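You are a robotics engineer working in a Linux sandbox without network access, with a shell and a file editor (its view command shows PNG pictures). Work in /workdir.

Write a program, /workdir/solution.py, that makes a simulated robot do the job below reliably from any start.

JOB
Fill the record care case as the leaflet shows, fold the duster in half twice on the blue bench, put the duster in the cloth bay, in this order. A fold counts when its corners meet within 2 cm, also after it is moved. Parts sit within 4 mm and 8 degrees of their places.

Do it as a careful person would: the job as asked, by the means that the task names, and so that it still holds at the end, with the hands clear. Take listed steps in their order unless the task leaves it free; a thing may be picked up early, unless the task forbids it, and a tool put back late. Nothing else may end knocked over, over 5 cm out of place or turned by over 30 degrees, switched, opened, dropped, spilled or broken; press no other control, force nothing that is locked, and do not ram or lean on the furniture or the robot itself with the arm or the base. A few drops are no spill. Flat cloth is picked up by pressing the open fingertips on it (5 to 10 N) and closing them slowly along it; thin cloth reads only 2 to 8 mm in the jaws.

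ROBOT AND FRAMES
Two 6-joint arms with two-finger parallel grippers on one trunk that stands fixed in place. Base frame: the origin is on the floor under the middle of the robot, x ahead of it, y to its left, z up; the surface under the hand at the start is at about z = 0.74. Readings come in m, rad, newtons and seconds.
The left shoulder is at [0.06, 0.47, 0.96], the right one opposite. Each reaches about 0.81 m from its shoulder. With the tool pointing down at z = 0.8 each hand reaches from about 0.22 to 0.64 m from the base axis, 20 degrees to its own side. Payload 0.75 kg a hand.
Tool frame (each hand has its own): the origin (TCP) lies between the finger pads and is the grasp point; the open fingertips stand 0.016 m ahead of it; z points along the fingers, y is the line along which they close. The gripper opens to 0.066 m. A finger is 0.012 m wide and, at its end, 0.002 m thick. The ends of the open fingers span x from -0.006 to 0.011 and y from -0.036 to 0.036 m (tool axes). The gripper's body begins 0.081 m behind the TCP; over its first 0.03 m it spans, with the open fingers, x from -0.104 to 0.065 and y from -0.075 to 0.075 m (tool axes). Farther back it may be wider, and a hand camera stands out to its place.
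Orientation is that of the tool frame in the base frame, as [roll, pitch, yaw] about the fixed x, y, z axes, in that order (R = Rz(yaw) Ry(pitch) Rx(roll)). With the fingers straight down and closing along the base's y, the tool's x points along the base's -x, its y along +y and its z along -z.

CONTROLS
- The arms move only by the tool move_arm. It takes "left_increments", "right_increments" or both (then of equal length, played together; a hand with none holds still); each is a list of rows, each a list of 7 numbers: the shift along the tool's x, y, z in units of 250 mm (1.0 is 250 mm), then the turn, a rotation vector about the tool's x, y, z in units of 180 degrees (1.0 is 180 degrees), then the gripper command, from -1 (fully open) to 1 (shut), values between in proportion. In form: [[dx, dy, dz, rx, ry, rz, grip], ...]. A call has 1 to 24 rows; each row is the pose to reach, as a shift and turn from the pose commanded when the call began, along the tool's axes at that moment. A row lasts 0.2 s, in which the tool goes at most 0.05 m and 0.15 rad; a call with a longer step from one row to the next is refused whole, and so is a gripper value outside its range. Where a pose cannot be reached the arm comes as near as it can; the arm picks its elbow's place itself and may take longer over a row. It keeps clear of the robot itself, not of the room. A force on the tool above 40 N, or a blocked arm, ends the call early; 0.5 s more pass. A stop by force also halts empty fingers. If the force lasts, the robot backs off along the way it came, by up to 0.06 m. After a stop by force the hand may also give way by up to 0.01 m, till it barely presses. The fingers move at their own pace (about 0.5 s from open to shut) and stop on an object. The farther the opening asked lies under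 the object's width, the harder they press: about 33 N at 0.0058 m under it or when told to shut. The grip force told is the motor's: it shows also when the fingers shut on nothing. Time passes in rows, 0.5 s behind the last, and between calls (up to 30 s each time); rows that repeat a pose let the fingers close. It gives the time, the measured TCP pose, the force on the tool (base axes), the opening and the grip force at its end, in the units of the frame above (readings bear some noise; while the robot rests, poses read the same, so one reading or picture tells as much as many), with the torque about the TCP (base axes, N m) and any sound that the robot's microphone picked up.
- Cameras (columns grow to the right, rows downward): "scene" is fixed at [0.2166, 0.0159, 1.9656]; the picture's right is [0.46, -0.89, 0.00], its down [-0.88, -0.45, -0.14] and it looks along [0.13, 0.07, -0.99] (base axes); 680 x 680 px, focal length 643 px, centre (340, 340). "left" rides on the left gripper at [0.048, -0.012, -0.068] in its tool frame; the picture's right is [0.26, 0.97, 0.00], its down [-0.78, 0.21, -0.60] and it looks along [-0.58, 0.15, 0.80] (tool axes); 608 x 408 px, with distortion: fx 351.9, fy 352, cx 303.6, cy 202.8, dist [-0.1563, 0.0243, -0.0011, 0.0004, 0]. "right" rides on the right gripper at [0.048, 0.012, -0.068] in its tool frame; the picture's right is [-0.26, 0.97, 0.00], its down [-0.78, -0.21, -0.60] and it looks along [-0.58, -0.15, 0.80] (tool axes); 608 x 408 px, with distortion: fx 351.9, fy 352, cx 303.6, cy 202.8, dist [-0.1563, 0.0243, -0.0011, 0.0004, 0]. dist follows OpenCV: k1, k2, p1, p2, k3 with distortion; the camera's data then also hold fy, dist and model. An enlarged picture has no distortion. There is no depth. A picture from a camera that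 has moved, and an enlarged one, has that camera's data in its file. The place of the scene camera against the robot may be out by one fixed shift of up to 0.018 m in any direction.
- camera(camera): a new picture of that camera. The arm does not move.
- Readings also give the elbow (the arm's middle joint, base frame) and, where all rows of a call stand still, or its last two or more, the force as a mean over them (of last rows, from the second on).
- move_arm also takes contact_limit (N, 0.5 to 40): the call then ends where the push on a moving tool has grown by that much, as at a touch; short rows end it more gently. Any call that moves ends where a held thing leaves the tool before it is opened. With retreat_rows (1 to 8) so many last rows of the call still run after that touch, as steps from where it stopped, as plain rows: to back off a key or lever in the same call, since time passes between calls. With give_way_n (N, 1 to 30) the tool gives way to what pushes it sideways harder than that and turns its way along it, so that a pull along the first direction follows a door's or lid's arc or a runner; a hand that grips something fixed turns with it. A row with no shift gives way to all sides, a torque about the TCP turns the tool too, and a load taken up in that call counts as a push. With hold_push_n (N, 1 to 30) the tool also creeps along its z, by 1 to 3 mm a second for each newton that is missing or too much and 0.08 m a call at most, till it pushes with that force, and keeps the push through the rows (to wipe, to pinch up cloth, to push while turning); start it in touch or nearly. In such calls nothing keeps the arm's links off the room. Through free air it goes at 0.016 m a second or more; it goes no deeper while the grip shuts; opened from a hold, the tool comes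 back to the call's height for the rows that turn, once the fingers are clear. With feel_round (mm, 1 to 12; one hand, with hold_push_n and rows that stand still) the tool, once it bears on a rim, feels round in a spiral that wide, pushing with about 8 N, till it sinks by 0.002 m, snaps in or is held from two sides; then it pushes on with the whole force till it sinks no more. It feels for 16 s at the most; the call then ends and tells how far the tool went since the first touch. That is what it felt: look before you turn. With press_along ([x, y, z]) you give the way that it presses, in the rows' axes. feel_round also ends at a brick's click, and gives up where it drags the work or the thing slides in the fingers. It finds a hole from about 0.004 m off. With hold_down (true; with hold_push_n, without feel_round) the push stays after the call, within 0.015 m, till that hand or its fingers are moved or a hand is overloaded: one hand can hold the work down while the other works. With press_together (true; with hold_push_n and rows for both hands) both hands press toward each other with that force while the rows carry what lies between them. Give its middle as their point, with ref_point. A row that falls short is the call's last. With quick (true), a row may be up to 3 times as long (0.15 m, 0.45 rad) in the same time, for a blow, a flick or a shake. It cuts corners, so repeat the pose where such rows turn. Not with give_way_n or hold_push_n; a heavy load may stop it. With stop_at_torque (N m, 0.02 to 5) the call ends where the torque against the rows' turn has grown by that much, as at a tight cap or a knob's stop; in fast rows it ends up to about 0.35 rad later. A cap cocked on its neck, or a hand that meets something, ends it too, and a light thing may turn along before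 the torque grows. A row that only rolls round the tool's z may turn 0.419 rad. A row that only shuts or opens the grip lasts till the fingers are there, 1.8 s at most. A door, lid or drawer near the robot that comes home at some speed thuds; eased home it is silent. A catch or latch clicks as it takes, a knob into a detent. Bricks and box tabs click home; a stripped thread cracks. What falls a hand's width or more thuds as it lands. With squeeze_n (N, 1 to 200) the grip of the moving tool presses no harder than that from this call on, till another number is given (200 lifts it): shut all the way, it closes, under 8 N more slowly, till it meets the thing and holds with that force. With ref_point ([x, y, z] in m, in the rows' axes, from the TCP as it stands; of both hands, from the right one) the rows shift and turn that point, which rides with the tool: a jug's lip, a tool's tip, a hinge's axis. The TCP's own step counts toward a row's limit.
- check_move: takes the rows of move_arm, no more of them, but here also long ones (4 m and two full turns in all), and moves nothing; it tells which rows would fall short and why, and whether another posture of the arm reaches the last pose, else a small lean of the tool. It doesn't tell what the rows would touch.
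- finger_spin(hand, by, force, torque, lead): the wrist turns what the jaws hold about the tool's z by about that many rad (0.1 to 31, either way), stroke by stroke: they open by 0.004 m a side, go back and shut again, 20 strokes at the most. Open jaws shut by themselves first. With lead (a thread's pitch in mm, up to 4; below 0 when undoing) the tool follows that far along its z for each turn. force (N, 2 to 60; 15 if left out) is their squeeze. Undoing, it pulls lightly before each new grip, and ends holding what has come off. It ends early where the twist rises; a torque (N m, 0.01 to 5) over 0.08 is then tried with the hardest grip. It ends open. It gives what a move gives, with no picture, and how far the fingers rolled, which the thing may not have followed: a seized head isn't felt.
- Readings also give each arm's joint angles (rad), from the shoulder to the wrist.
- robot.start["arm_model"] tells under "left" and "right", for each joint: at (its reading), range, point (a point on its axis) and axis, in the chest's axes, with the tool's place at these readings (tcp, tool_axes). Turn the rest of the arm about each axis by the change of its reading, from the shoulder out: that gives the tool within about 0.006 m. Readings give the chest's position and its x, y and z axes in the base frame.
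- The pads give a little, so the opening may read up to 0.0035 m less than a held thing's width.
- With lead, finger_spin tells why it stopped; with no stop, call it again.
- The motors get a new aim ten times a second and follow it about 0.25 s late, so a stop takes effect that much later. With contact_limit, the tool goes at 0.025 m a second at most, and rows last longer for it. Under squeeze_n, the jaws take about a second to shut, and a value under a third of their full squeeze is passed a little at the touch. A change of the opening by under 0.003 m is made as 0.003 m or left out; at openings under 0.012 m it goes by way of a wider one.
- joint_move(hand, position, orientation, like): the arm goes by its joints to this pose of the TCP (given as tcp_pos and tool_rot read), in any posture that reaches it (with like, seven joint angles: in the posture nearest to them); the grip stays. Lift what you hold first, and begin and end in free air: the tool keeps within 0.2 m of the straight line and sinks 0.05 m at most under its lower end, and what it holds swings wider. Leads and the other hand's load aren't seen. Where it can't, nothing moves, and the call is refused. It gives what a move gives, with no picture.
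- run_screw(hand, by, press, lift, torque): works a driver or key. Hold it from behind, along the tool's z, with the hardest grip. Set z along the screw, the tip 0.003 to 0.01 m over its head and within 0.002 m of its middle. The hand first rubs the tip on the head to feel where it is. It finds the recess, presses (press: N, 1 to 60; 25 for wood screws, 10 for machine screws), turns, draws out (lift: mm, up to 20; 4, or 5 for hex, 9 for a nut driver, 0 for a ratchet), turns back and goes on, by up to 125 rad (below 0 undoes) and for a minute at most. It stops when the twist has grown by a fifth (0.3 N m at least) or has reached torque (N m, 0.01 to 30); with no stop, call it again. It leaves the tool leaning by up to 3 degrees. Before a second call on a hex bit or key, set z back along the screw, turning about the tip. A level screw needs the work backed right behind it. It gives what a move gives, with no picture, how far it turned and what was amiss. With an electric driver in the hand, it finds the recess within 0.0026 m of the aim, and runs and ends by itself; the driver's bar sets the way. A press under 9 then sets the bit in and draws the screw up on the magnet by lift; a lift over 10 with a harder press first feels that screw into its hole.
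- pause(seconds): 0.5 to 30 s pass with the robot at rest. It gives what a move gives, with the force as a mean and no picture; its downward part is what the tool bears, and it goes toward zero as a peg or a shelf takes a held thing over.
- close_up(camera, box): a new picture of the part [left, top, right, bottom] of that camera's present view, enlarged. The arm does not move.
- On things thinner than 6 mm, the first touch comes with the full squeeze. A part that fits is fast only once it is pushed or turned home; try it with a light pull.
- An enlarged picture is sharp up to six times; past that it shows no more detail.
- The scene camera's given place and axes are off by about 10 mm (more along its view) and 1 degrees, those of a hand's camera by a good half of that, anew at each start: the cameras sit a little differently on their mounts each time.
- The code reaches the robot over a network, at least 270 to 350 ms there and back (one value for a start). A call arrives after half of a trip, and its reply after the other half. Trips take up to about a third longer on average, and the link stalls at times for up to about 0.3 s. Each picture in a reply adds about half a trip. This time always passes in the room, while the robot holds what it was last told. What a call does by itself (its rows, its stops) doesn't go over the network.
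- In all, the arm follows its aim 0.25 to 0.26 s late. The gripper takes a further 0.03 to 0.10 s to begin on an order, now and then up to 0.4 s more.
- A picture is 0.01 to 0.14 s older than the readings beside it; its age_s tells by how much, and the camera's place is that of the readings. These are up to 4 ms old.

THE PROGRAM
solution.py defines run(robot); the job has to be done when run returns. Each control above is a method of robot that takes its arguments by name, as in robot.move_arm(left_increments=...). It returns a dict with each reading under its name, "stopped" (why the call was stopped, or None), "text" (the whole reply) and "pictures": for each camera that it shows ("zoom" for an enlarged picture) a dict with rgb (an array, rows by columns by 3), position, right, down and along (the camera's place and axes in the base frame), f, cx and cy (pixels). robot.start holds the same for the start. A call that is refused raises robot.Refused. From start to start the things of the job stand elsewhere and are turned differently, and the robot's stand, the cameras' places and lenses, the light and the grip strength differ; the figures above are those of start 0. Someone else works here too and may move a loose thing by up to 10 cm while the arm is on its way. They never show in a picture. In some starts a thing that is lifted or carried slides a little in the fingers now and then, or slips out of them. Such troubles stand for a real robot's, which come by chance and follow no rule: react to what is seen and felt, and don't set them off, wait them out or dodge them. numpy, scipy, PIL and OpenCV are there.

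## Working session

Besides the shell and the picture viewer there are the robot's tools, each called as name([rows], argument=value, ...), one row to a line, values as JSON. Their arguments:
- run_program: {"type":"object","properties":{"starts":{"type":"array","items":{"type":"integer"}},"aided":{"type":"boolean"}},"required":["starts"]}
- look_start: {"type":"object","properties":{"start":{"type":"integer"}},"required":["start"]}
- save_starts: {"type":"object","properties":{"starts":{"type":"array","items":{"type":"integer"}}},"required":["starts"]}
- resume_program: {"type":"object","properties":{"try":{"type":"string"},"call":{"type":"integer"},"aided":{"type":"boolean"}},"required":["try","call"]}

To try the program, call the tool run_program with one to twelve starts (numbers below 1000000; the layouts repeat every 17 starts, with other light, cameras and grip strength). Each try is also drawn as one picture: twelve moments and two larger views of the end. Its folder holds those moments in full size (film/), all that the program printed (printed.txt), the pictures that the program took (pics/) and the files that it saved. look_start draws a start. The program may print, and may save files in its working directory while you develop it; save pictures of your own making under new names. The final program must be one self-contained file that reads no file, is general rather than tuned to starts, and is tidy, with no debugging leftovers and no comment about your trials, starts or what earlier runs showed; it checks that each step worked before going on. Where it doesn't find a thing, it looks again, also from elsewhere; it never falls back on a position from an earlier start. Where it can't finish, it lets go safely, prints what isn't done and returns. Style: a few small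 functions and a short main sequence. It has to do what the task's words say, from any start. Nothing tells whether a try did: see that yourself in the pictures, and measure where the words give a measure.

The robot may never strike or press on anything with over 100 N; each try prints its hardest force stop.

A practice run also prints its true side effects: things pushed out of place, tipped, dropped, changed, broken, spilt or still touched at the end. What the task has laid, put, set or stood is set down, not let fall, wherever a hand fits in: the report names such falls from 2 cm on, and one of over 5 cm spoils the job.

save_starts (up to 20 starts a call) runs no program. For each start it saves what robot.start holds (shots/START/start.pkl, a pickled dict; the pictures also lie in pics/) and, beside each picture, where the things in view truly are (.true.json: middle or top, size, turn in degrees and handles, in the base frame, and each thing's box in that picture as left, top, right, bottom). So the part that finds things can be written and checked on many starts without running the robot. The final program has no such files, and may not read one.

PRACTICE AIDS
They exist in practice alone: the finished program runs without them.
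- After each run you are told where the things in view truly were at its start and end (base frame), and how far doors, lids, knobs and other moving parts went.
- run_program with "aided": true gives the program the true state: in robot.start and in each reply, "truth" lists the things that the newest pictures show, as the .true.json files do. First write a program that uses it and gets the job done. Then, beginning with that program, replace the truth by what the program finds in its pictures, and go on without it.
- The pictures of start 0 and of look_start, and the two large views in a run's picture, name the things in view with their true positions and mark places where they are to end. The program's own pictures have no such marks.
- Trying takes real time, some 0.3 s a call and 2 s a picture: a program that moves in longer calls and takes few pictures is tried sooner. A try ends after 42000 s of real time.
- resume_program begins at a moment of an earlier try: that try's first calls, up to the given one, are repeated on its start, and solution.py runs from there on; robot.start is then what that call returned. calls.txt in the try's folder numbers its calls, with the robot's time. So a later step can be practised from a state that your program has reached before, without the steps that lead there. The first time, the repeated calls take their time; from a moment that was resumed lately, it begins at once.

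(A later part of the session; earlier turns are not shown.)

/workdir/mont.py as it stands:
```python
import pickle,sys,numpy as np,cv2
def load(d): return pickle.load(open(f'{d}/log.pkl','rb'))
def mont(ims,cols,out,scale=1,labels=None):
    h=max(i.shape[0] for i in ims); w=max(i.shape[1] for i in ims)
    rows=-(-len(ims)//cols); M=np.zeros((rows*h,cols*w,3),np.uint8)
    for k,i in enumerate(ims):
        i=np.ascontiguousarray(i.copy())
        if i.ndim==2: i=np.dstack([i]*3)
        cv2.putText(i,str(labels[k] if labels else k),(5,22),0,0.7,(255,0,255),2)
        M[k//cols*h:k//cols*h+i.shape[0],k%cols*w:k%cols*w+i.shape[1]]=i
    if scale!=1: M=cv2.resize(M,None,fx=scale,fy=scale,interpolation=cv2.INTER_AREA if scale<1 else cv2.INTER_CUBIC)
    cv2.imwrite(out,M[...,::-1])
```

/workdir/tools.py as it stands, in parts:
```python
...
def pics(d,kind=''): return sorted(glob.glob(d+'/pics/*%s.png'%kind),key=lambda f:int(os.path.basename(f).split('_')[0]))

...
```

View /workdir/v/a.png

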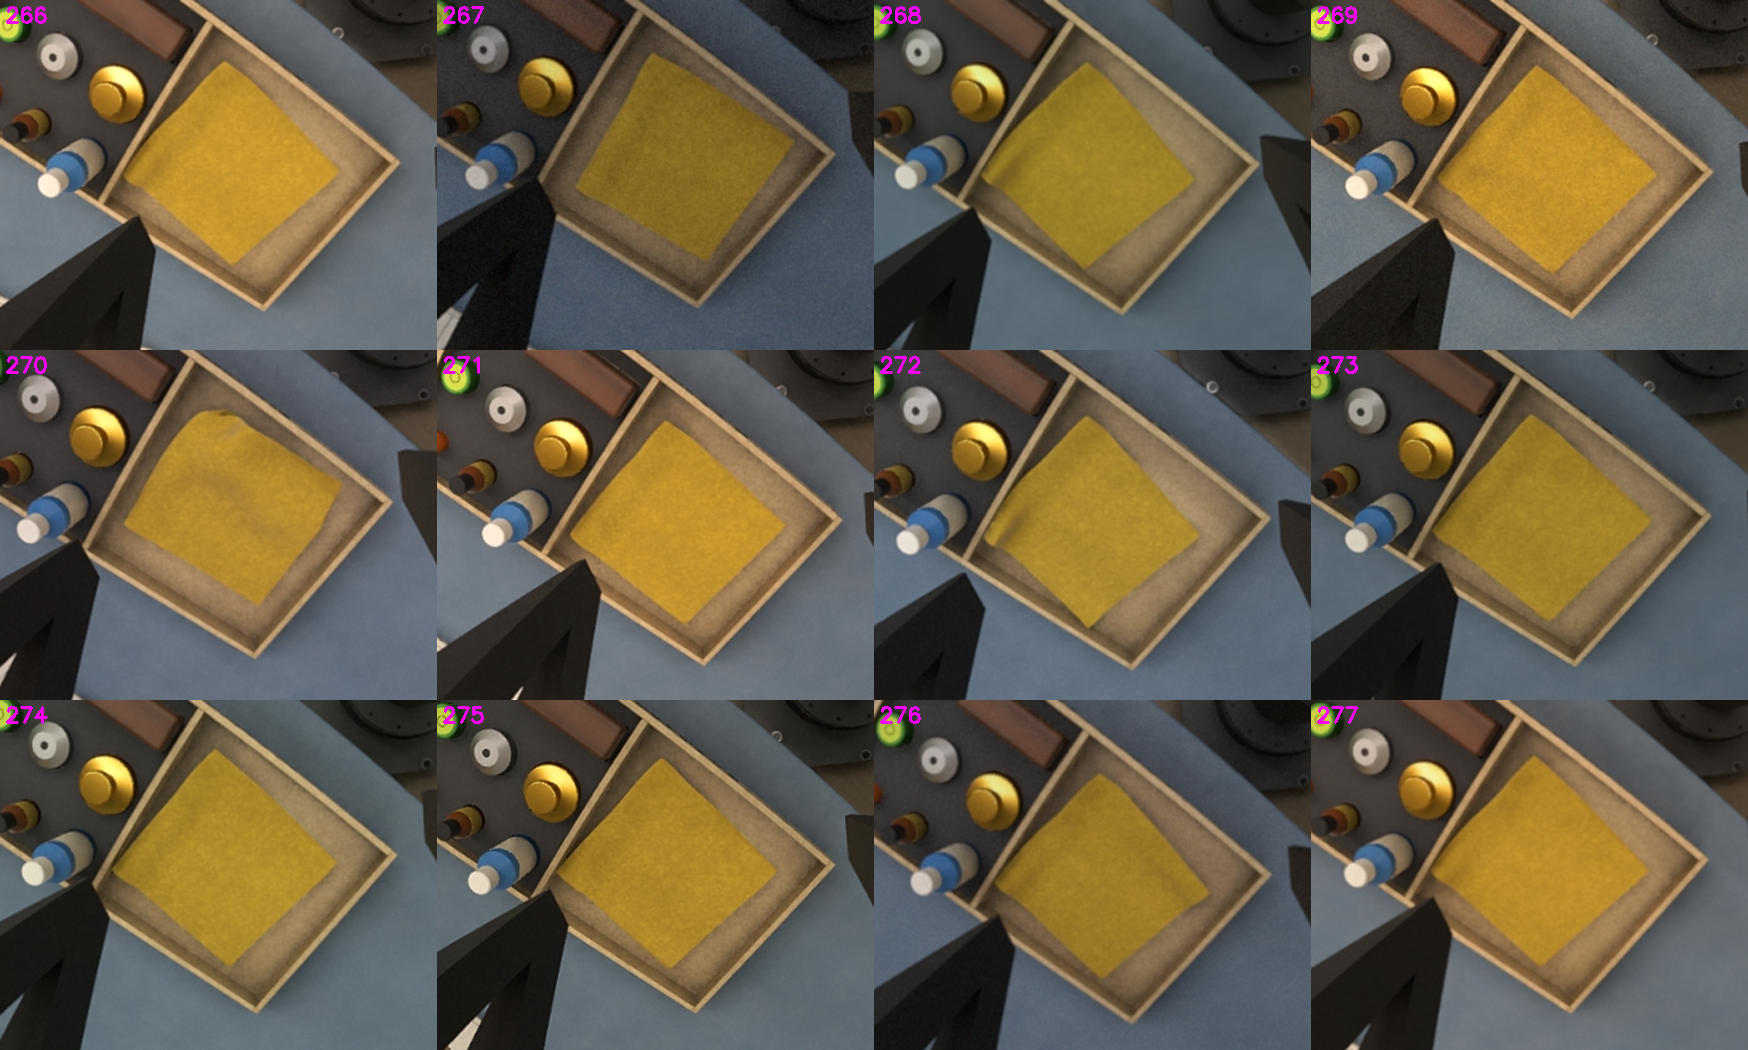

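run_program(starts=[278,279,280,281,282,290,291,295,296,297,298,299])

```text
start 278: the program ran to its end; ended at 1062 s after 426 calls; force stops 0; side effects: none; picture: runs/219_start278/film.png
truly, at the start (base frame, m): wash bottle middle [0.654, -0.119, 0.788], turned -104.0 degrees; stylus fluid bottle middle [0.691, -0.203, 0.771], turned -108.0 degrees; stylus brush middle [0.551, -0.305, 0.761], turned -102.0 degrees; record weight middle [0.633, -0.048, 0.762], turned -87.0 degrees; single adapter middle [0.566, -0.146, 0.754], turned -69.0 degrees; bubble level middle [0.608, -0.239, 0.753], turned -111.0 degrees; record brush middle [0.546, -0.042, 0.755], turned -100.0 degrees; spare stylus pod middle [0.548, -0.225, 0.756], turned -54.0 degrees; duster middle [0.47, 0.271, 0.742], its own corners [[0.301, 0.39, 0.741], [0.341, 0.115, 0.741], [0.637, 0.146, 0.741], [0.594, 0.439, 0.741]], 98% lying open; blue bench top [0.625, 0.1, 0.74], turned -90.0 degrees; cloth bay top [0.4, -0.071, 0.746], turned -90.0 degrees; record care case middle [0.4, -0.155, 0.755], turned -90.0 degrees
truly, at the end (base frame, m): wash bottle middle [0.466, -0.2, 0.794], turned 1.0 degrees; stylus fluid bottle middle [0.467, -0.256, 0.777], turned -168.0 degrees; stylus brush middle [0.466, -0.308, 0.767], turned -12.0 degrees; record weight middle [0.401, -0.203, 0.768], turned -118.0 degrees; single adapter middle [0.4, -0.264, 0.76], turned -9.0 degrees; bubble level middle [0.401, -0.312, 0.759], turned 144.0 degrees; record brush middle [0.335, -0.224, 0.761], turned 90.0 degrees; spare stylus pod middle [0.335, -0.308, 0.762], turned 0.0 degrees; duster middle [0.407, -0.077, 0.748], its own corners [[0.485, -0.015, 0.747], [0.483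, -0.015, 0.75], [0.485, -0.013, 0.748], [0.485, -0.014, 0.747]], 26% lying open; blue bench top [0.625, 0.1, 0.74], turned -90.0 degrees; cloth bay top [0.4, -0.071, 0.746], turned -90.0 degrees

start 279: the program ran to its end; ended at 906 s after 366 calls; force stops 0; side effects: none; picture: runs/219_start279/film.png
truly, at the start (base frame, m): wash bottle middle [0.683, -0.301, 0.788], turned -70.0 degrees; stylus fluid bottle middle [0.623, -0.301, 0.771], turned -59.0 degrees; stylus brush middle [0.65, -0.492, 0.761], turned -99.0 degrees; record weight middle [0.635, -0.212, 0.762], turned -78.0 degrees; single adapter middle [0.541, -0.311, 0.754], turned -95.0 degrees; bubble level middle [0.613, -0.451, 0.753], turned -89.0 degrees; record brush middle [0.543, -0.22, 0.755], turned -88.0 degrees; spare stylus pod middle [0.684, -0.413, 0.756], turned -61.0 degrees; duster middle [0.47, 0.071, 0.742], its own corners [[0.301, 0.19, 0.741], [0.341, -0.085, 0.741], [0.637, -0.054, 0.741], [0.594, 0.238, 0.741]], 98% lying open; blue bench top [0.625, -0.1, 0.74], turned -90.0 degrees; cloth bay top [0.4, -0.271, 0.746], turned -90.0 degrees; record care case middle [0.4, -0.355, 0.755], turned -90.0 degrees
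truly, at the end (base frame, m): wash bottle middle [0.465, -0.401, 0.794], turned -130.0 degrees; stylus fluid bottle middle [0.467, -0.457, 0.777], turned -74.0 degrees; stylus brush middle [0.467, -0.509, 0.767], turned 170.0 degrees; record weight middle [0.4, -0.404, 0.768], turned -3.0 degrees; single adapter middle [0.401, -0.465, 0.76], turned -156.0 degrees; bubble level middle [0.401, -0.512, 0.759], turned -149.0 degrees; record brush middle [0.334, -0.424, 0.761], turned -90.0 degrees; spare stylus pod middle [0.333, -0.509, 0.762], turned 0.0 degrees; duster middle [0.384, -0.27, 0.751], its own corners [[0.44, -0.185, 0.747], [0.425, -0.185, 0.75], [0.423, -0.186, 0.749], [0.438, -0.185, 0.747]], 25% lying open; blue bench top [0.625, -0.1, 0.74], turned -90.0 degrees; cloth bay top [0.4, -0.271, 0.746], turned -90.0 degrees; record care case middle [0.4, -0.355, 0.755], turned -90.0 degrees

start 280: the program ran to its end; ended at 1047 s after 411 calls; force stops 0; side effects: none; picture: runs/219_start280/film.png
truly, at the start (base frame, m): wash bottle middle [0.616, -0.142, 0.788], turned -70.0 degrees; stylus fluid bottle middle [0.6, -0.244, 0.771], turned -57.0 degrees; stylus brush middle [0.507, -0.371, 0.761], turned -93.0 degrees; record weight middle [0.55, -0.088, 0.762], turned -85.0 degrees; single adapter middle [0.551, -0.167, 0.754], turned -82.0 degrees; bubble level middle [0.548, -0.248, 0.753], turned -85.0 degrees; record brush middle [0.567, 0.009, 0.755], turned -91.0 degrees; spare stylus pod middle [0.62, -0.322, 0.756], turned -108.0 degrees; duster middle [0.47, 0.271, 0.742], its own corners [[0.301, 0.39, 0.741], [0.341, 0.115, 0.741], [0.637, 0.146, 0.741], [0.594, 0.438, 0.741]], 98% lying open; blue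 bench top [0.625, 0.1, 0.74], turned -90.0 degrees; cloth bay top [0.4, -0.071, 0.746], turned -90.0 degrees; record care case middle [0.4, -0.155, 0.755], turned -90.0 degrees; leaflet middle [0.765, -0.087, 0.873], turned -93.0 degrees
truly, at the end (base frame, m): wash bottle middle [0.465, -0.201, 0.794], turned -101.0 degrees; stylus fluid bottle middle [0.466, -0.256, 0.777], turned -59.0 degrees; stylus brush middle [0.466, -0.309, 0.767], turned 55.0 degrees; record weight middle [0.399, -0.203, 0.768], turned -40.0 degrees; single adapter middle [0.4, -0.265, 0.76], turned -38.0 degrees; bubble level middle [0.4, -0.313, 0.759], turned 16.0 degrees; record brush middle [0.334, -0.224, 0.761], turned 90.0 degrees; spare stylus pod middle [0.334, -0.309, 0.762], turned -1.0 degrees; duster middle [0.407, -0.078, 0.748], its own corners [[0.486, -0.017, 0.747], [0.482, -0.015, 0.75], [0.483, -0.013, 0.748], [0.483, -0.013, 0.747]], 26% lying open; blue bench top [0.625, 0.1, 0.74], turned -90.0 degrees; cloth bay top [0.4, -0.071, 0.746], turned -90.0 degrees

start 281: the program ran to its end; ended at 1192 s after 469 calls; force stops 0; side effects: none; picture: runs/219_start281/film.png
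truly, at the start (base frame, m): wash bottle middle [0.633, -0.164, 0.788], turned -69.0 degrees; stylus fluid bottle middle [0.695, -0.207, 0.771], turned -76.0 degrees; stylus brush middle [0.576, -0.209, 0.761], turned -60.0 degrees; record weight middle [0.642, -0.058, 0.762], turned -104.0 degrees; single adapter middle [0.543, -0.126, 0.754], turned -114.0 degrees; bubble level middle [0.549, -0.278, 0.753], turned -62.0 degrees; record brush middle [0.564, 0.064, 0.755], turned -78.0 degrees; spare stylus pod middle [0.644, -0.343, 0.756], turned -113.0 degrees; duster middle [0.47, 0.271, 0.742], its own corners [[0.301, 0.39, 0.741], [0.341, 0.115, 0.741], [0.637, 0.146, 0.741], [0.594, 0.438, 0.741]], 98% lying open; blue bench top [0.625, 0.1, 0.74], turned -90.0 degrees; cloth bay top [0.4, -0.071, 0.746], turned -90.0 degrees; record care case middle [0.4, -0.155, 0.755], turned -90.0 degrees
truly, at the end (base frame, m): wash bottle middle [0.467, -0.201, 0.794], turned -24.0 degrees; stylus fluid bottle middle [0.467, -0.256, 0.777], turned -29.0 degrees; stylus brush middle [0.467, -0.309, 0.767], turned 1.0 degrees; record weight middle [0.401, -0.204, 0.768], turned -74.0 degrees; single adapter middle [0.4, -0.264, 0.76], turned -54.0 degrees; bubble level middle [0.4, -0.314, 0.759], turned 29.0 degrees; record brush middle [0.335, -0.224, 0.761], turned -90.0 degrees; spare stylus pod middle [0.335, -0.309, 0.762], turned -180.0 degrees; duster middle [0.406, -0.077, 0.75], its own corners [[0.48, -0.011, 0.747], [0.479, -0.012, 0.75], [0.479, -0.009, 0.748], [0.479, -0.009, 0.747]], 26% lying open; blue bench top [0.625, 0.1, 0.74], turned -90.0 degrees; cloth bay top [0.4, -0.071, 0.746], turned -90.0 degrees

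start 282: the program ran to its end; ended at 1265 s after 514 calls; force stops 0; side effects: none; picture: runs/219_start282/film.png
truly, at the start (base frame, m): wash bottle middle [0.626, -0.09, 0.788], turned -96.0 degrees; stylus fluid bottle middle [0.606, -0.249, 0.771], turned -94.0 degrees; stylus brush middle [0.486, -0.365, 0.761], turned -86.0 degrees; record weight middle [0.555, -0.09, 0.762], turned -82.0 degrees; single adapter middle [0.629, -0.157, 0.754], turned -88.0 degrees; bubble level middle [0.549, -0.235, 0.753], turned -74.0 degrees; record brush middle [0.542, 0.041, 0.755], turned -88.0 degrees; spare stylus pod middle [0.611, -0.318, 0.756], turned -96.0 degrees; duster middle [0.47, 0.271, 0.742], its own corners [[0.301, 0.39, 0.741], [0.341, 0.115, 0.741], [0.637, 0.146, 0.741], [0.594, 0.438, 0.741]], 98% lying open; blue bench top [0.625, 0.1, 0.74], turned -90.0 degrees; cloth bay top [0.4, -0.071, 0.746], turned -90.0 degrees; record care case middle [0.4, -0.155, 0.755], turned -90.0 degrees
truly, at the end (base frame, m): wash bottle middle [0.466, -0.202, 0.794], turned -52.0 degrees; stylus fluid bottle middle [0.467, -0.257, 0.777], turned -110.0 degrees; stylus brush middle [0.467, -0.308, 0.767], turned -86.0 degrees; record weight middle [0.4, -0.203, 0.768], turned -53.0 degrees; single adapter middle [0.401, -0.263, 0.76], turned 152.0 degrees; bubble level middle [0.4, -0.313, 0.759], turned 17.0 degrees; record brush middle [0.335, -0.225, 0.761], turned -90.0 degrees; spare stylus pod middle [0.335, -0.308, 0.762], turned 0.0 degrees; duster middle [0.404, -0.078, 0.748], its own corners [[0.486, -0.018, 0.747], [0.48, -0.017, 0.75], [0.482, -0.014, 0.748], [0.482, -0.014, 0.747]], 27% lying open; blue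 bench top [0.625, 0.1, 0.74], turned -90.0 degrees; cloth bay top [0.4, -0.071, 0.746], turned -90.0 degrees

start 290: the program ran to its end; ended at 1181 s after 471 calls; force stops 0; side effects: none; picture: runs/219_start290/film.png
truly, at the start (base frame, m): wash bottle middle [0.651, -0.145, 0.788], turned -109.0 degrees; stylus fluid bottle middle [0.596, -0.24, 0.771], turned -86.0 degrees; stylus brush middle [0.539, -0.373, 0.761], turned -102.0 degrees; record weight middle [0.619, -0.073, 0.762], turned -94.0 degrees; single adapter middle [0.542, -0.129, 0.754], turned -108.0 degrees; bubble level middle [0.643, -0.209, 0.753], turned -93.0 degrees; record brush middle [0.581, 0.018, 0.755], turned -45.0 degrees; spare stylus pod middle [0.547, -0.258, 0.756], turned -78.0 degrees; duster middle [0.47, 0.271, 0.742], its own corners [[0.301, 0.39, 0.741], [0.341, 0.115, 0.741], [0.637, 0.146, 0.741], [0.594, 0.438, 0.741]], 98% lying open; blue bench top [0.625, 0.1, 0.74], turned -90.0 degrees; cloth bay top [0.4, -0.071, 0.746], turned -90.0 degrees; record care case middle [0.4, -0.155, 0.755], turned -90.0 degrees
truly, at the end (base frame, m): wash bottle middle [0.465, -0.201, 0.794], turned -154.0 degrees; stylus fluid bottle middle [0.467, -0.257, 0.777], turned -101.0 degrees; stylus brush middle [0.467, -0.309, 0.767], turned 30.0 degrees; record weight middle [0.399, -0.203, 0.768], turned -110.0 degrees; single adapter middle [0.4, -0.265, 0.76], turned -48.0 degrees; bubble level middle [0.4, -0.312, 0.759], turned 146.0 degrees; record brush middle [0.334, -0.226, 0.761], turned -90.0 degrees; spare stylus pod middle [0.335, -0.309, 0.762], turned 0.0 degrees; duster middle [0.407, -0.082, 0.75], its own corners [[0.484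, -0.019, 0.747], [0.481, -0.019, 0.749], [0.483, -0.016, 0.748], [0.481, -0.017, 0.747]], 26% lying open; blue bench top [0.625, 0.1, 0.74], turned -90.0 degrees; cloth bay top [0.4, -0.071, 0.746], turned -90.0 degrees

start 291: the program ran to its end; ended at 521 s after 209 calls; force stops 0; side effects: none; picture: runs/219_start291/film.png
truly, at the start (base frame, m): wash bottle middle [0.595, -0.103, 0.788], turned -98.0 degrees; stylus fluid bottle middle [0.651, -0.127, 0.771], turned -69.0 degrees; stylus brush middle [0.581, -0.349, 0.761], turned -61.0 degrees; record weight middle [0.64, -0.028, 0.762], turned -97.0 degrees; single adapter middle [0.561, -0.18, 0.754], turned -74.0 degrees; bubble level middle [0.638, -0.187, 0.753], turned -108.0 degrees; record brush middle [0.568, 0.007, 0.755], turned -88.0 degrees; spare stylus pod middle [0.586, -0.261, 0.756], turned -70.0 degrees; duster middle [0.47, 0.271, 0.742], its own corners [[0.301, 0.39, 0.741], [0.341, 0.115, 0.741], [0.637, 0.146, 0.741], [0.594, 0.439, 0.741]], 98% lying open; blue bench top [0.625, 0.1, 0.74], turned -90.0 degrees; cloth bay top [0.4, -0.071, 0.746], turned -90.0 degrees; record care case middle [0.4, -0.155, 0.755], turned -90.0 degrees
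truly, at the end (base frame, m): wash bottle middle [0.582, -0.436, 0.788], turned -157.0 degrees; stylus fluid bottle middle [0.651, -0.127, 0.771], turned -69.0 degrees; stylus brush middle [0.581, -0.349, 0.761], turned -61.0 degrees; record weight middle [0.401, -0.203, 0.768], turned -96.0 degrees; single adapter middle [0.4, -0.263, 0.76], turned -11.0 degrees; bubble level middle [0.4, -0.312, 0.759], turned 145.0 degrees; record brush middle [0.547, -0.015, 0.756], turned -105.0 degrees; spare stylus pod middle [0.335, -0.308, 0.762], turned 1.0 degrees; duster middle [0.47, 0.271, 0.742], its own corners [[0.301, 0.39, 0.741], [0.341, 0.115, 0.741], [0.637, 0.146, 0.741], [0.594, 0.439, 0.741]], 98% lying open; blue bench top [0.625, 0.1, 0.74], turned -90.0 degrees; cloth bay top [0.4, -0.071, 0.746], turned -90.0 degrees
Stopped: the record brush is out of reach. Not done: fill the case; fold the duster twice; put the duster in its bay.

start 295: the program ran to its end; ended at 1046 s after 423 calls; force stops 0; side effects: none; picture: runs/219_start295/film.png
truly, at the start (base frame, m): wash bottle middle [0.654, -0.119, 0.788], turned -104.0 degrees; stylus fluid bottle middle [0.691, -0.204, 0.771], turned -108.0 degrees; stylus brush middle [0.551, -0.305, 0.761], turned -102.0 degrees; record weight middle [0.633, -0.049, 0.762], turned -87.0 degrees; single adapter middle [0.566, -0.147, 0.754], turned -69.0 degrees; bubble level middle [0.608, -0.239, 0.753], turned -111.0 degrees; record brush middle [0.545, -0.042, 0.755], turned -100.0 degrees; spare stylus pod middle [0.548, -0.225, 0.756], turned -54.0 degrees; duster middle [0.47, 0.271, 0.742], its own corners [[0.301, 0.39, 0.741], [0.341, 0.115, 0.741], [0.637, 0.146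, 0.741], [0.594, 0.438, 0.741]], 98% lying open; blue bench top [0.625, 0.1, 0.74], turned -90.0 degrees; cloth bay top [0.4, -0.071, 0.746], turned -90.0 degrees; record care case middle [0.4, -0.155, 0.755], turned -90.0 degrees
truly, at the end (base frame, m): wash bottle middle [0.466, -0.2, 0.794], turned 0.0 degrees; stylus fluid bottle middle [0.467, -0.256, 0.777], turned -169.0 degrees; stylus brush middle [0.466, -0.309, 0.767], turned -13.0 degrees; record weight middle [0.401, -0.203, 0.768], turned -102.0 degrees; single adapter middle [0.4, -0.263, 0.76], turned -24.0 degrees; bubble level middle [0.401, -0.313, 0.759], turned 145.0 degrees; record brush middle [0.334, -0.225, 0.761], turned 90.0 degrees; spare stylus pod middle [0.335, -0.308, 0.762], turned 0.0 degrees; duster middle [0.397, -0.072, 0.748], its own corners [[0.471, -0.005, 0.747], [0.466, -0.003, 0.75], [0.466, -0.001, 0.748], [0.469, -0.002, 0.747]], 26% lying open; blue bench top [0.625, 0.1, 0.74], turned -90.0 degrees; cloth bay top [0.4, -0.071, 0.746], turned -90.0 degrees

start 296: the program ran to its end; ended at 1034 s after 412 calls; force stops 0; side effects: none; picture: runs/219_start296/film.png
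truly, at the start (base frame, m): wash bottle middle [0.683, -0.301, 0.788], turned -70.0 degrees; stylus fluid bottle middle [0.623, -0.301, 0.771], turned -59.0 degrees; stylus brush middle [0.65, -0.492, 0.761], turned -99.0 degrees; record weight middle [0.635, -0.212, 0.762], turned -78.0 degrees; single adapter middle [0.541, -0.311, 0.754], turned -95.0 degrees; bubble level middle [0.613, -0.451, 0.753], turned -89.0 degrees; record brush middle [0.543, -0.22, 0.755], turned -88.0 degrees; spare stylus pod middle [0.684, -0.413, 0.756], turned -61.0 degrees; duster middle [0.47, 0.071, 0.742], its own corners [[0.301, 0.19, 0.741], [0.341, -0.085, 0.741], [0.637, -0.054, 0.741], [0.594, 0.238, 0.741]], 98% lying open; blue bench top [0.625, -0.1, 0.74], turned -90.0 degrees; cloth bay top [0.4, -0.271, 0.746], turned -90.0 degrees; record care case middle [0.4, -0.355, 0.755], turned -90.0 degrees
truly, at the end (base frame, m): wash bottle middle [0.468, -0.4, 0.794], turned -131.0 degrees; stylus fluid bottle middle [0.469, -0.455, 0.777], turned -29.0 degrees; stylus brush middle [0.469, -0.506, 0.767], turned 170.0 degrees; record weight middle [0.401, -0.403, 0.768], turned 9.0 degrees; single adapter middle [0.401, -0.462, 0.76], turned -156.0 degrees; bubble level middle [0.403, -0.511, 0.759], turned -150.0 degrees; record brush middle [0.337, -0.423, 0.761], turned 90.0 degrees; spare stylus pod middle [0.337, -0.508, 0.762], turned 0.0 degrees; duster middle [0.395, -0.261, 0.748], its own corners [[0.458, -0.181, 0.747], [0.457, -0.184, 0.75], [0.455, -0.18, 0.749], [0.456, -0.181, 0.748]], 26% lying open; blue bench top [0.625, -0.1, 0.74], turned -90.0 degrees; cloth bay top [0.402, -0.269, 0.746], turned -90.0 degrees; record care case middle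 [0.402, -0.353, 0.755], turned -90.0 degrees

start 297: the program ran to its end; ended at 1004 s after 403 calls; force stops 0; side effects: none; picture: runs/219_start297/film.png
truly, at the start (base frame, m): wash bottle middle [0.616, -0.141, 0.788], turned -70.0 degrees; stylus fluid bottle middle [0.6, -0.244, 0.771], turned -57.0 degrees; stylus brush middle [0.507, -0.371, 0.761], turned -93.0 degrees; record weight middle [0.55, -0.088, 0.762], turned -85.0 degrees; single adapter middle [0.551, -0.167, 0.754], turned -82.0 degrees; bubble level middle [0.548, -0.248, 0.753], turned -85.0 degrees; record brush middle [0.567, 0.009, 0.755], turned -91.0 degrees; spare stylus pod middle [0.62, -0.322, 0.756], turned -108.0 degrees; duster middle [0.47, 0.271, 0.742], its own corners [[0.301, 0.39, 0.741], [0.341, 0.115, 0.741], [0.637, 0.146, 0.741], [0.594, 0.439, 0.741]], 98% lying open; blue bench top [0.625, 0.1, 0.74], turned -90.0 degrees; cloth bay top [0.4, -0.071, 0.746], turned -90.0 degrees; record care case middle [0.4, -0.155, 0.755], turned -90.0 degrees
truly, at the end (base frame, m): wash bottle middle [0.466, -0.2, 0.794], turned -99.0 degrees; stylus fluid bottle middle [0.467, -0.257, 0.777], turned -60.0 degrees; stylus brush middle [0.467, -0.309, 0.767], turned 58.0 degrees; record weight middle [0.401, -0.203, 0.768], turned -39.0 degrees; single adapter middle [0.4, -0.264, 0.76], turned -37.0 degrees; bubble level middle [0.4, -0.313, 0.759], turned 5.0 degrees; record brush middle [0.334, -0.225, 0.761], turned 90.0 degrees; spare stylus pod middle [0.335, -0.308, 0.762], turned 90.0 degrees; duster middle [0.409, -0.082, 0.748], its own corners [[0.491, -0.023, 0.747], [0.487, -0.023, 0.749], [0.489, -0.021, 0.748], [0.489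, -0.022, 0.747]], 26% lying open; blue bench top [0.625, 0.1, 0.74], turned -90.0 degrees; cloth bay top [0.4, -0.071, 0.746], turned -90.0 degrees

start 298: the program ran to its end; ended at 1082 s after 444 calls; force stops 0; side effects: none; picture: runs/219_start298/film.png
truly, at the start (base frame, m): wash bottle middle [0.633, -0.164, 0.788], turned -69.0 degrees; stylus fluid bottle middle [0.695, -0.207, 0.771], turned -76.0 degrees; stylus brush middle [0.576, -0.209, 0.761], turned -60.0 degrees; record weight middle [0.642, -0.058, 0.762], turned -104.0 degrees; single adapter middle [0.543, -0.126, 0.754], turned -114.0 degrees; bubble level middle [0.549, -0.278, 0.753], turned -62.0 degrees; record brush middle [0.564, 0.064, 0.755], turned -78.0 degrees; spare stylus pod middle [0.644, -0.343, 0.756], turned -113.0 degrees; duster middle [0.47, 0.271, 0.742], its own corners [[0.301, 0.39, 0.741], [0.341, 0.115, 0.741], [0.637, 0.146, 0.741], [0.594, 0.438, 0.741]], 98% lying open; blue bench top [0.625, 0.1, 0.74], turned -90.0 degrees; cloth bay top [0.4, -0.071, 0.746], turned -90.0 degrees
truly, at the end (base frame, m): wash bottle middle [0.467, -0.202, 0.794], turned -24.0 degrees; stylus fluid bottle middle [0.467, -0.257, 0.777], turned -29.0 degrees; stylus brush middle [0.467, -0.309, 0.767], turned 1.0 degrees; record weight middle [0.4, -0.204, 0.768], turned -58.0 degrees; single adapter middle [0.4, -0.265, 0.76], turned -38.0 degrees; bubble level middle [0.4, -0.314, 0.759], turned 28.0 degrees; record brush middle [0.334, -0.225, 0.761], turned -90.0 degrees; spare stylus pod middle [0.333, -0.308, 0.762], turned -180.0 degrees; duster middle [0.402, -0.077, 0.748], its own corners [[0.479, -0.012, 0.747], [0.476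, -0.012, 0.75], [0.476, -0.01, 0.748], [0.477, -0.011, 0.747]], 26% lying open; blue bench top [0.625, 0.1, 0.74], turned -90.0 degrees; cloth bay top [0.4, -0.071, 0.746], turned -90.0 degrees

start 299: the program ran to its end; ended at 1054 s after 410 calls; force stops 0; side effects: none; picture: runs/219_start299/film.png
truly, at the start (base frame, m): wash bottle middle [0.626, -0.09, 0.788], turned -96.0 degrees; stylus fluid bottle middle [0.606, -0.249, 0.771], turned -94.0 degrees; stylus brush middle [0.486, -0.365, 0.761], turned -86.0 degrees; record weight middle [0.555, -0.09, 0.762], turned -82.0 degrees; single adapter middle [0.629, -0.157, 0.754], turned -88.0 degrees; bubble level middle [0.549, -0.235, 0.753], turned -74.0 degrees; record brush middle [0.542, 0.041, 0.755], turned -88.0 degrees; spare stylus pod middle [0.611, -0.318, 0.756], turned -96.0 degrees; duster middle [0.47, 0.271, 0.742], its own corners [[0.301, 0.39, 0.741], [0.341, 0.115, 0.741], [0.637, 0.146, 0.741], [0.594, 0.438, 0.741]], 98% lying open; blue bench top [0.625, 0.1, 0.74], turned -90.0 degrees; cloth bay top [0.4, -0.071, 0.746], turned -90.0 degrees; record care case middle [0.4, -0.155, 0.755], turned -90.0 degrees
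truly, at the end (base frame, m): wash bottle middle [0.466, -0.2, 0.794], turned -50.0 degrees; stylus fluid bottle middle [0.468, -0.256, 0.777], turned -122.0 degrees; stylus brush middle [0.466, -0.307, 0.767], turned -84.0 degrees; record weight middle [0.401, -0.204, 0.768], turned -50.0 degrees; single adapter middle [0.401, -0.263, 0.76], turned 153.0 degrees; bubble level middle [0.401, -0.313, 0.759], turned 18.0 degrees; record brush middle [0.334, -0.226, 0.761], turned -90.0 degrees; spare stylus pod middle [0.335, -0.309, 0.762], turned -1.0 degrees; duster middle [0.405, -0.076, 0.748], its own corners [[0.481, -0.01, 0.747], [0.478, -0.01, 0.749], [0.479, -0.008, 0.748], [0.48, -0.008, 0.747]], 26% lying open; blue bench top [0.625, 0.1, 0.74], turned -90.0 degrees; cloth bay top [0.4, -0.071, 0.746], turned -90.0 degrees
```

```bash
cd /workdir; d=runs/219_start291; ls $d; ls $d/pics/*.png | sort -t/ -k4 -n | tail -14 | xargs -n1 basename | tr '\n' ' '; tail -32 $d/calls.txt | tr '\n' ';'; python3 - <<'E'
from tools import *
fs=pics('/workdir/runs/219_start291')[-9:]
ims=[]
for f in fs:
    im=cv2.imread(f)[...,::-1]; ims.append(cv2.resize(im,(500,336)) if im.shape[0]==408 else cv2.resize(im[100:480,40:606],(500,336)))
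mont(ims,3,'v/a.png',labels=[os.path.basename(f) for f in fs],scale=1)
E
```

```text
calls.txt
film
film.png
pics
printed.txt
solution.py
166_zoom.png 169_right.png 183_zoom.png 185_right.png 192_right.png 202_right.png 206_zoom.png 208_right.png 215_right.png 225_right.png 228_zoom.png 231_left.png 243_zoom.png 247_right.png 178 441.3 s move_arm;179 443.9 s move_arm;180 446.6 s move_arm;181 449.8 s move_arm;182 452.0 s move_arm;183 453.6 s move_arm;184 455.2 s move_arm;185 457.7 s move_arm;186 458.0 s camera;187 463.9 s move_arm;188 464.9 s joint_move;189 465.2 s close_up;190 472.1 s move_arm;191 474.4 s move_arm;192 474.6 s camera;193 477.2 s move_arm;194 480.9 s move_arm;195 482.7 s move_arm;196 485.8 s move_arm;197 487.4 s move_arm;198 489.0 s move_arm;199 491.5 s move_arm;200 497.2 s move_arm;201 499.2 s move_arm;202 500.2 s joint_move;203 500.5 s close_up;204 507.1 s move_arm;205 508.7 s move_arm;206 509.0 s camera;207 518.0 s move_arm;208 519.8 s move_arm;209 520.9 s joint_move;
```

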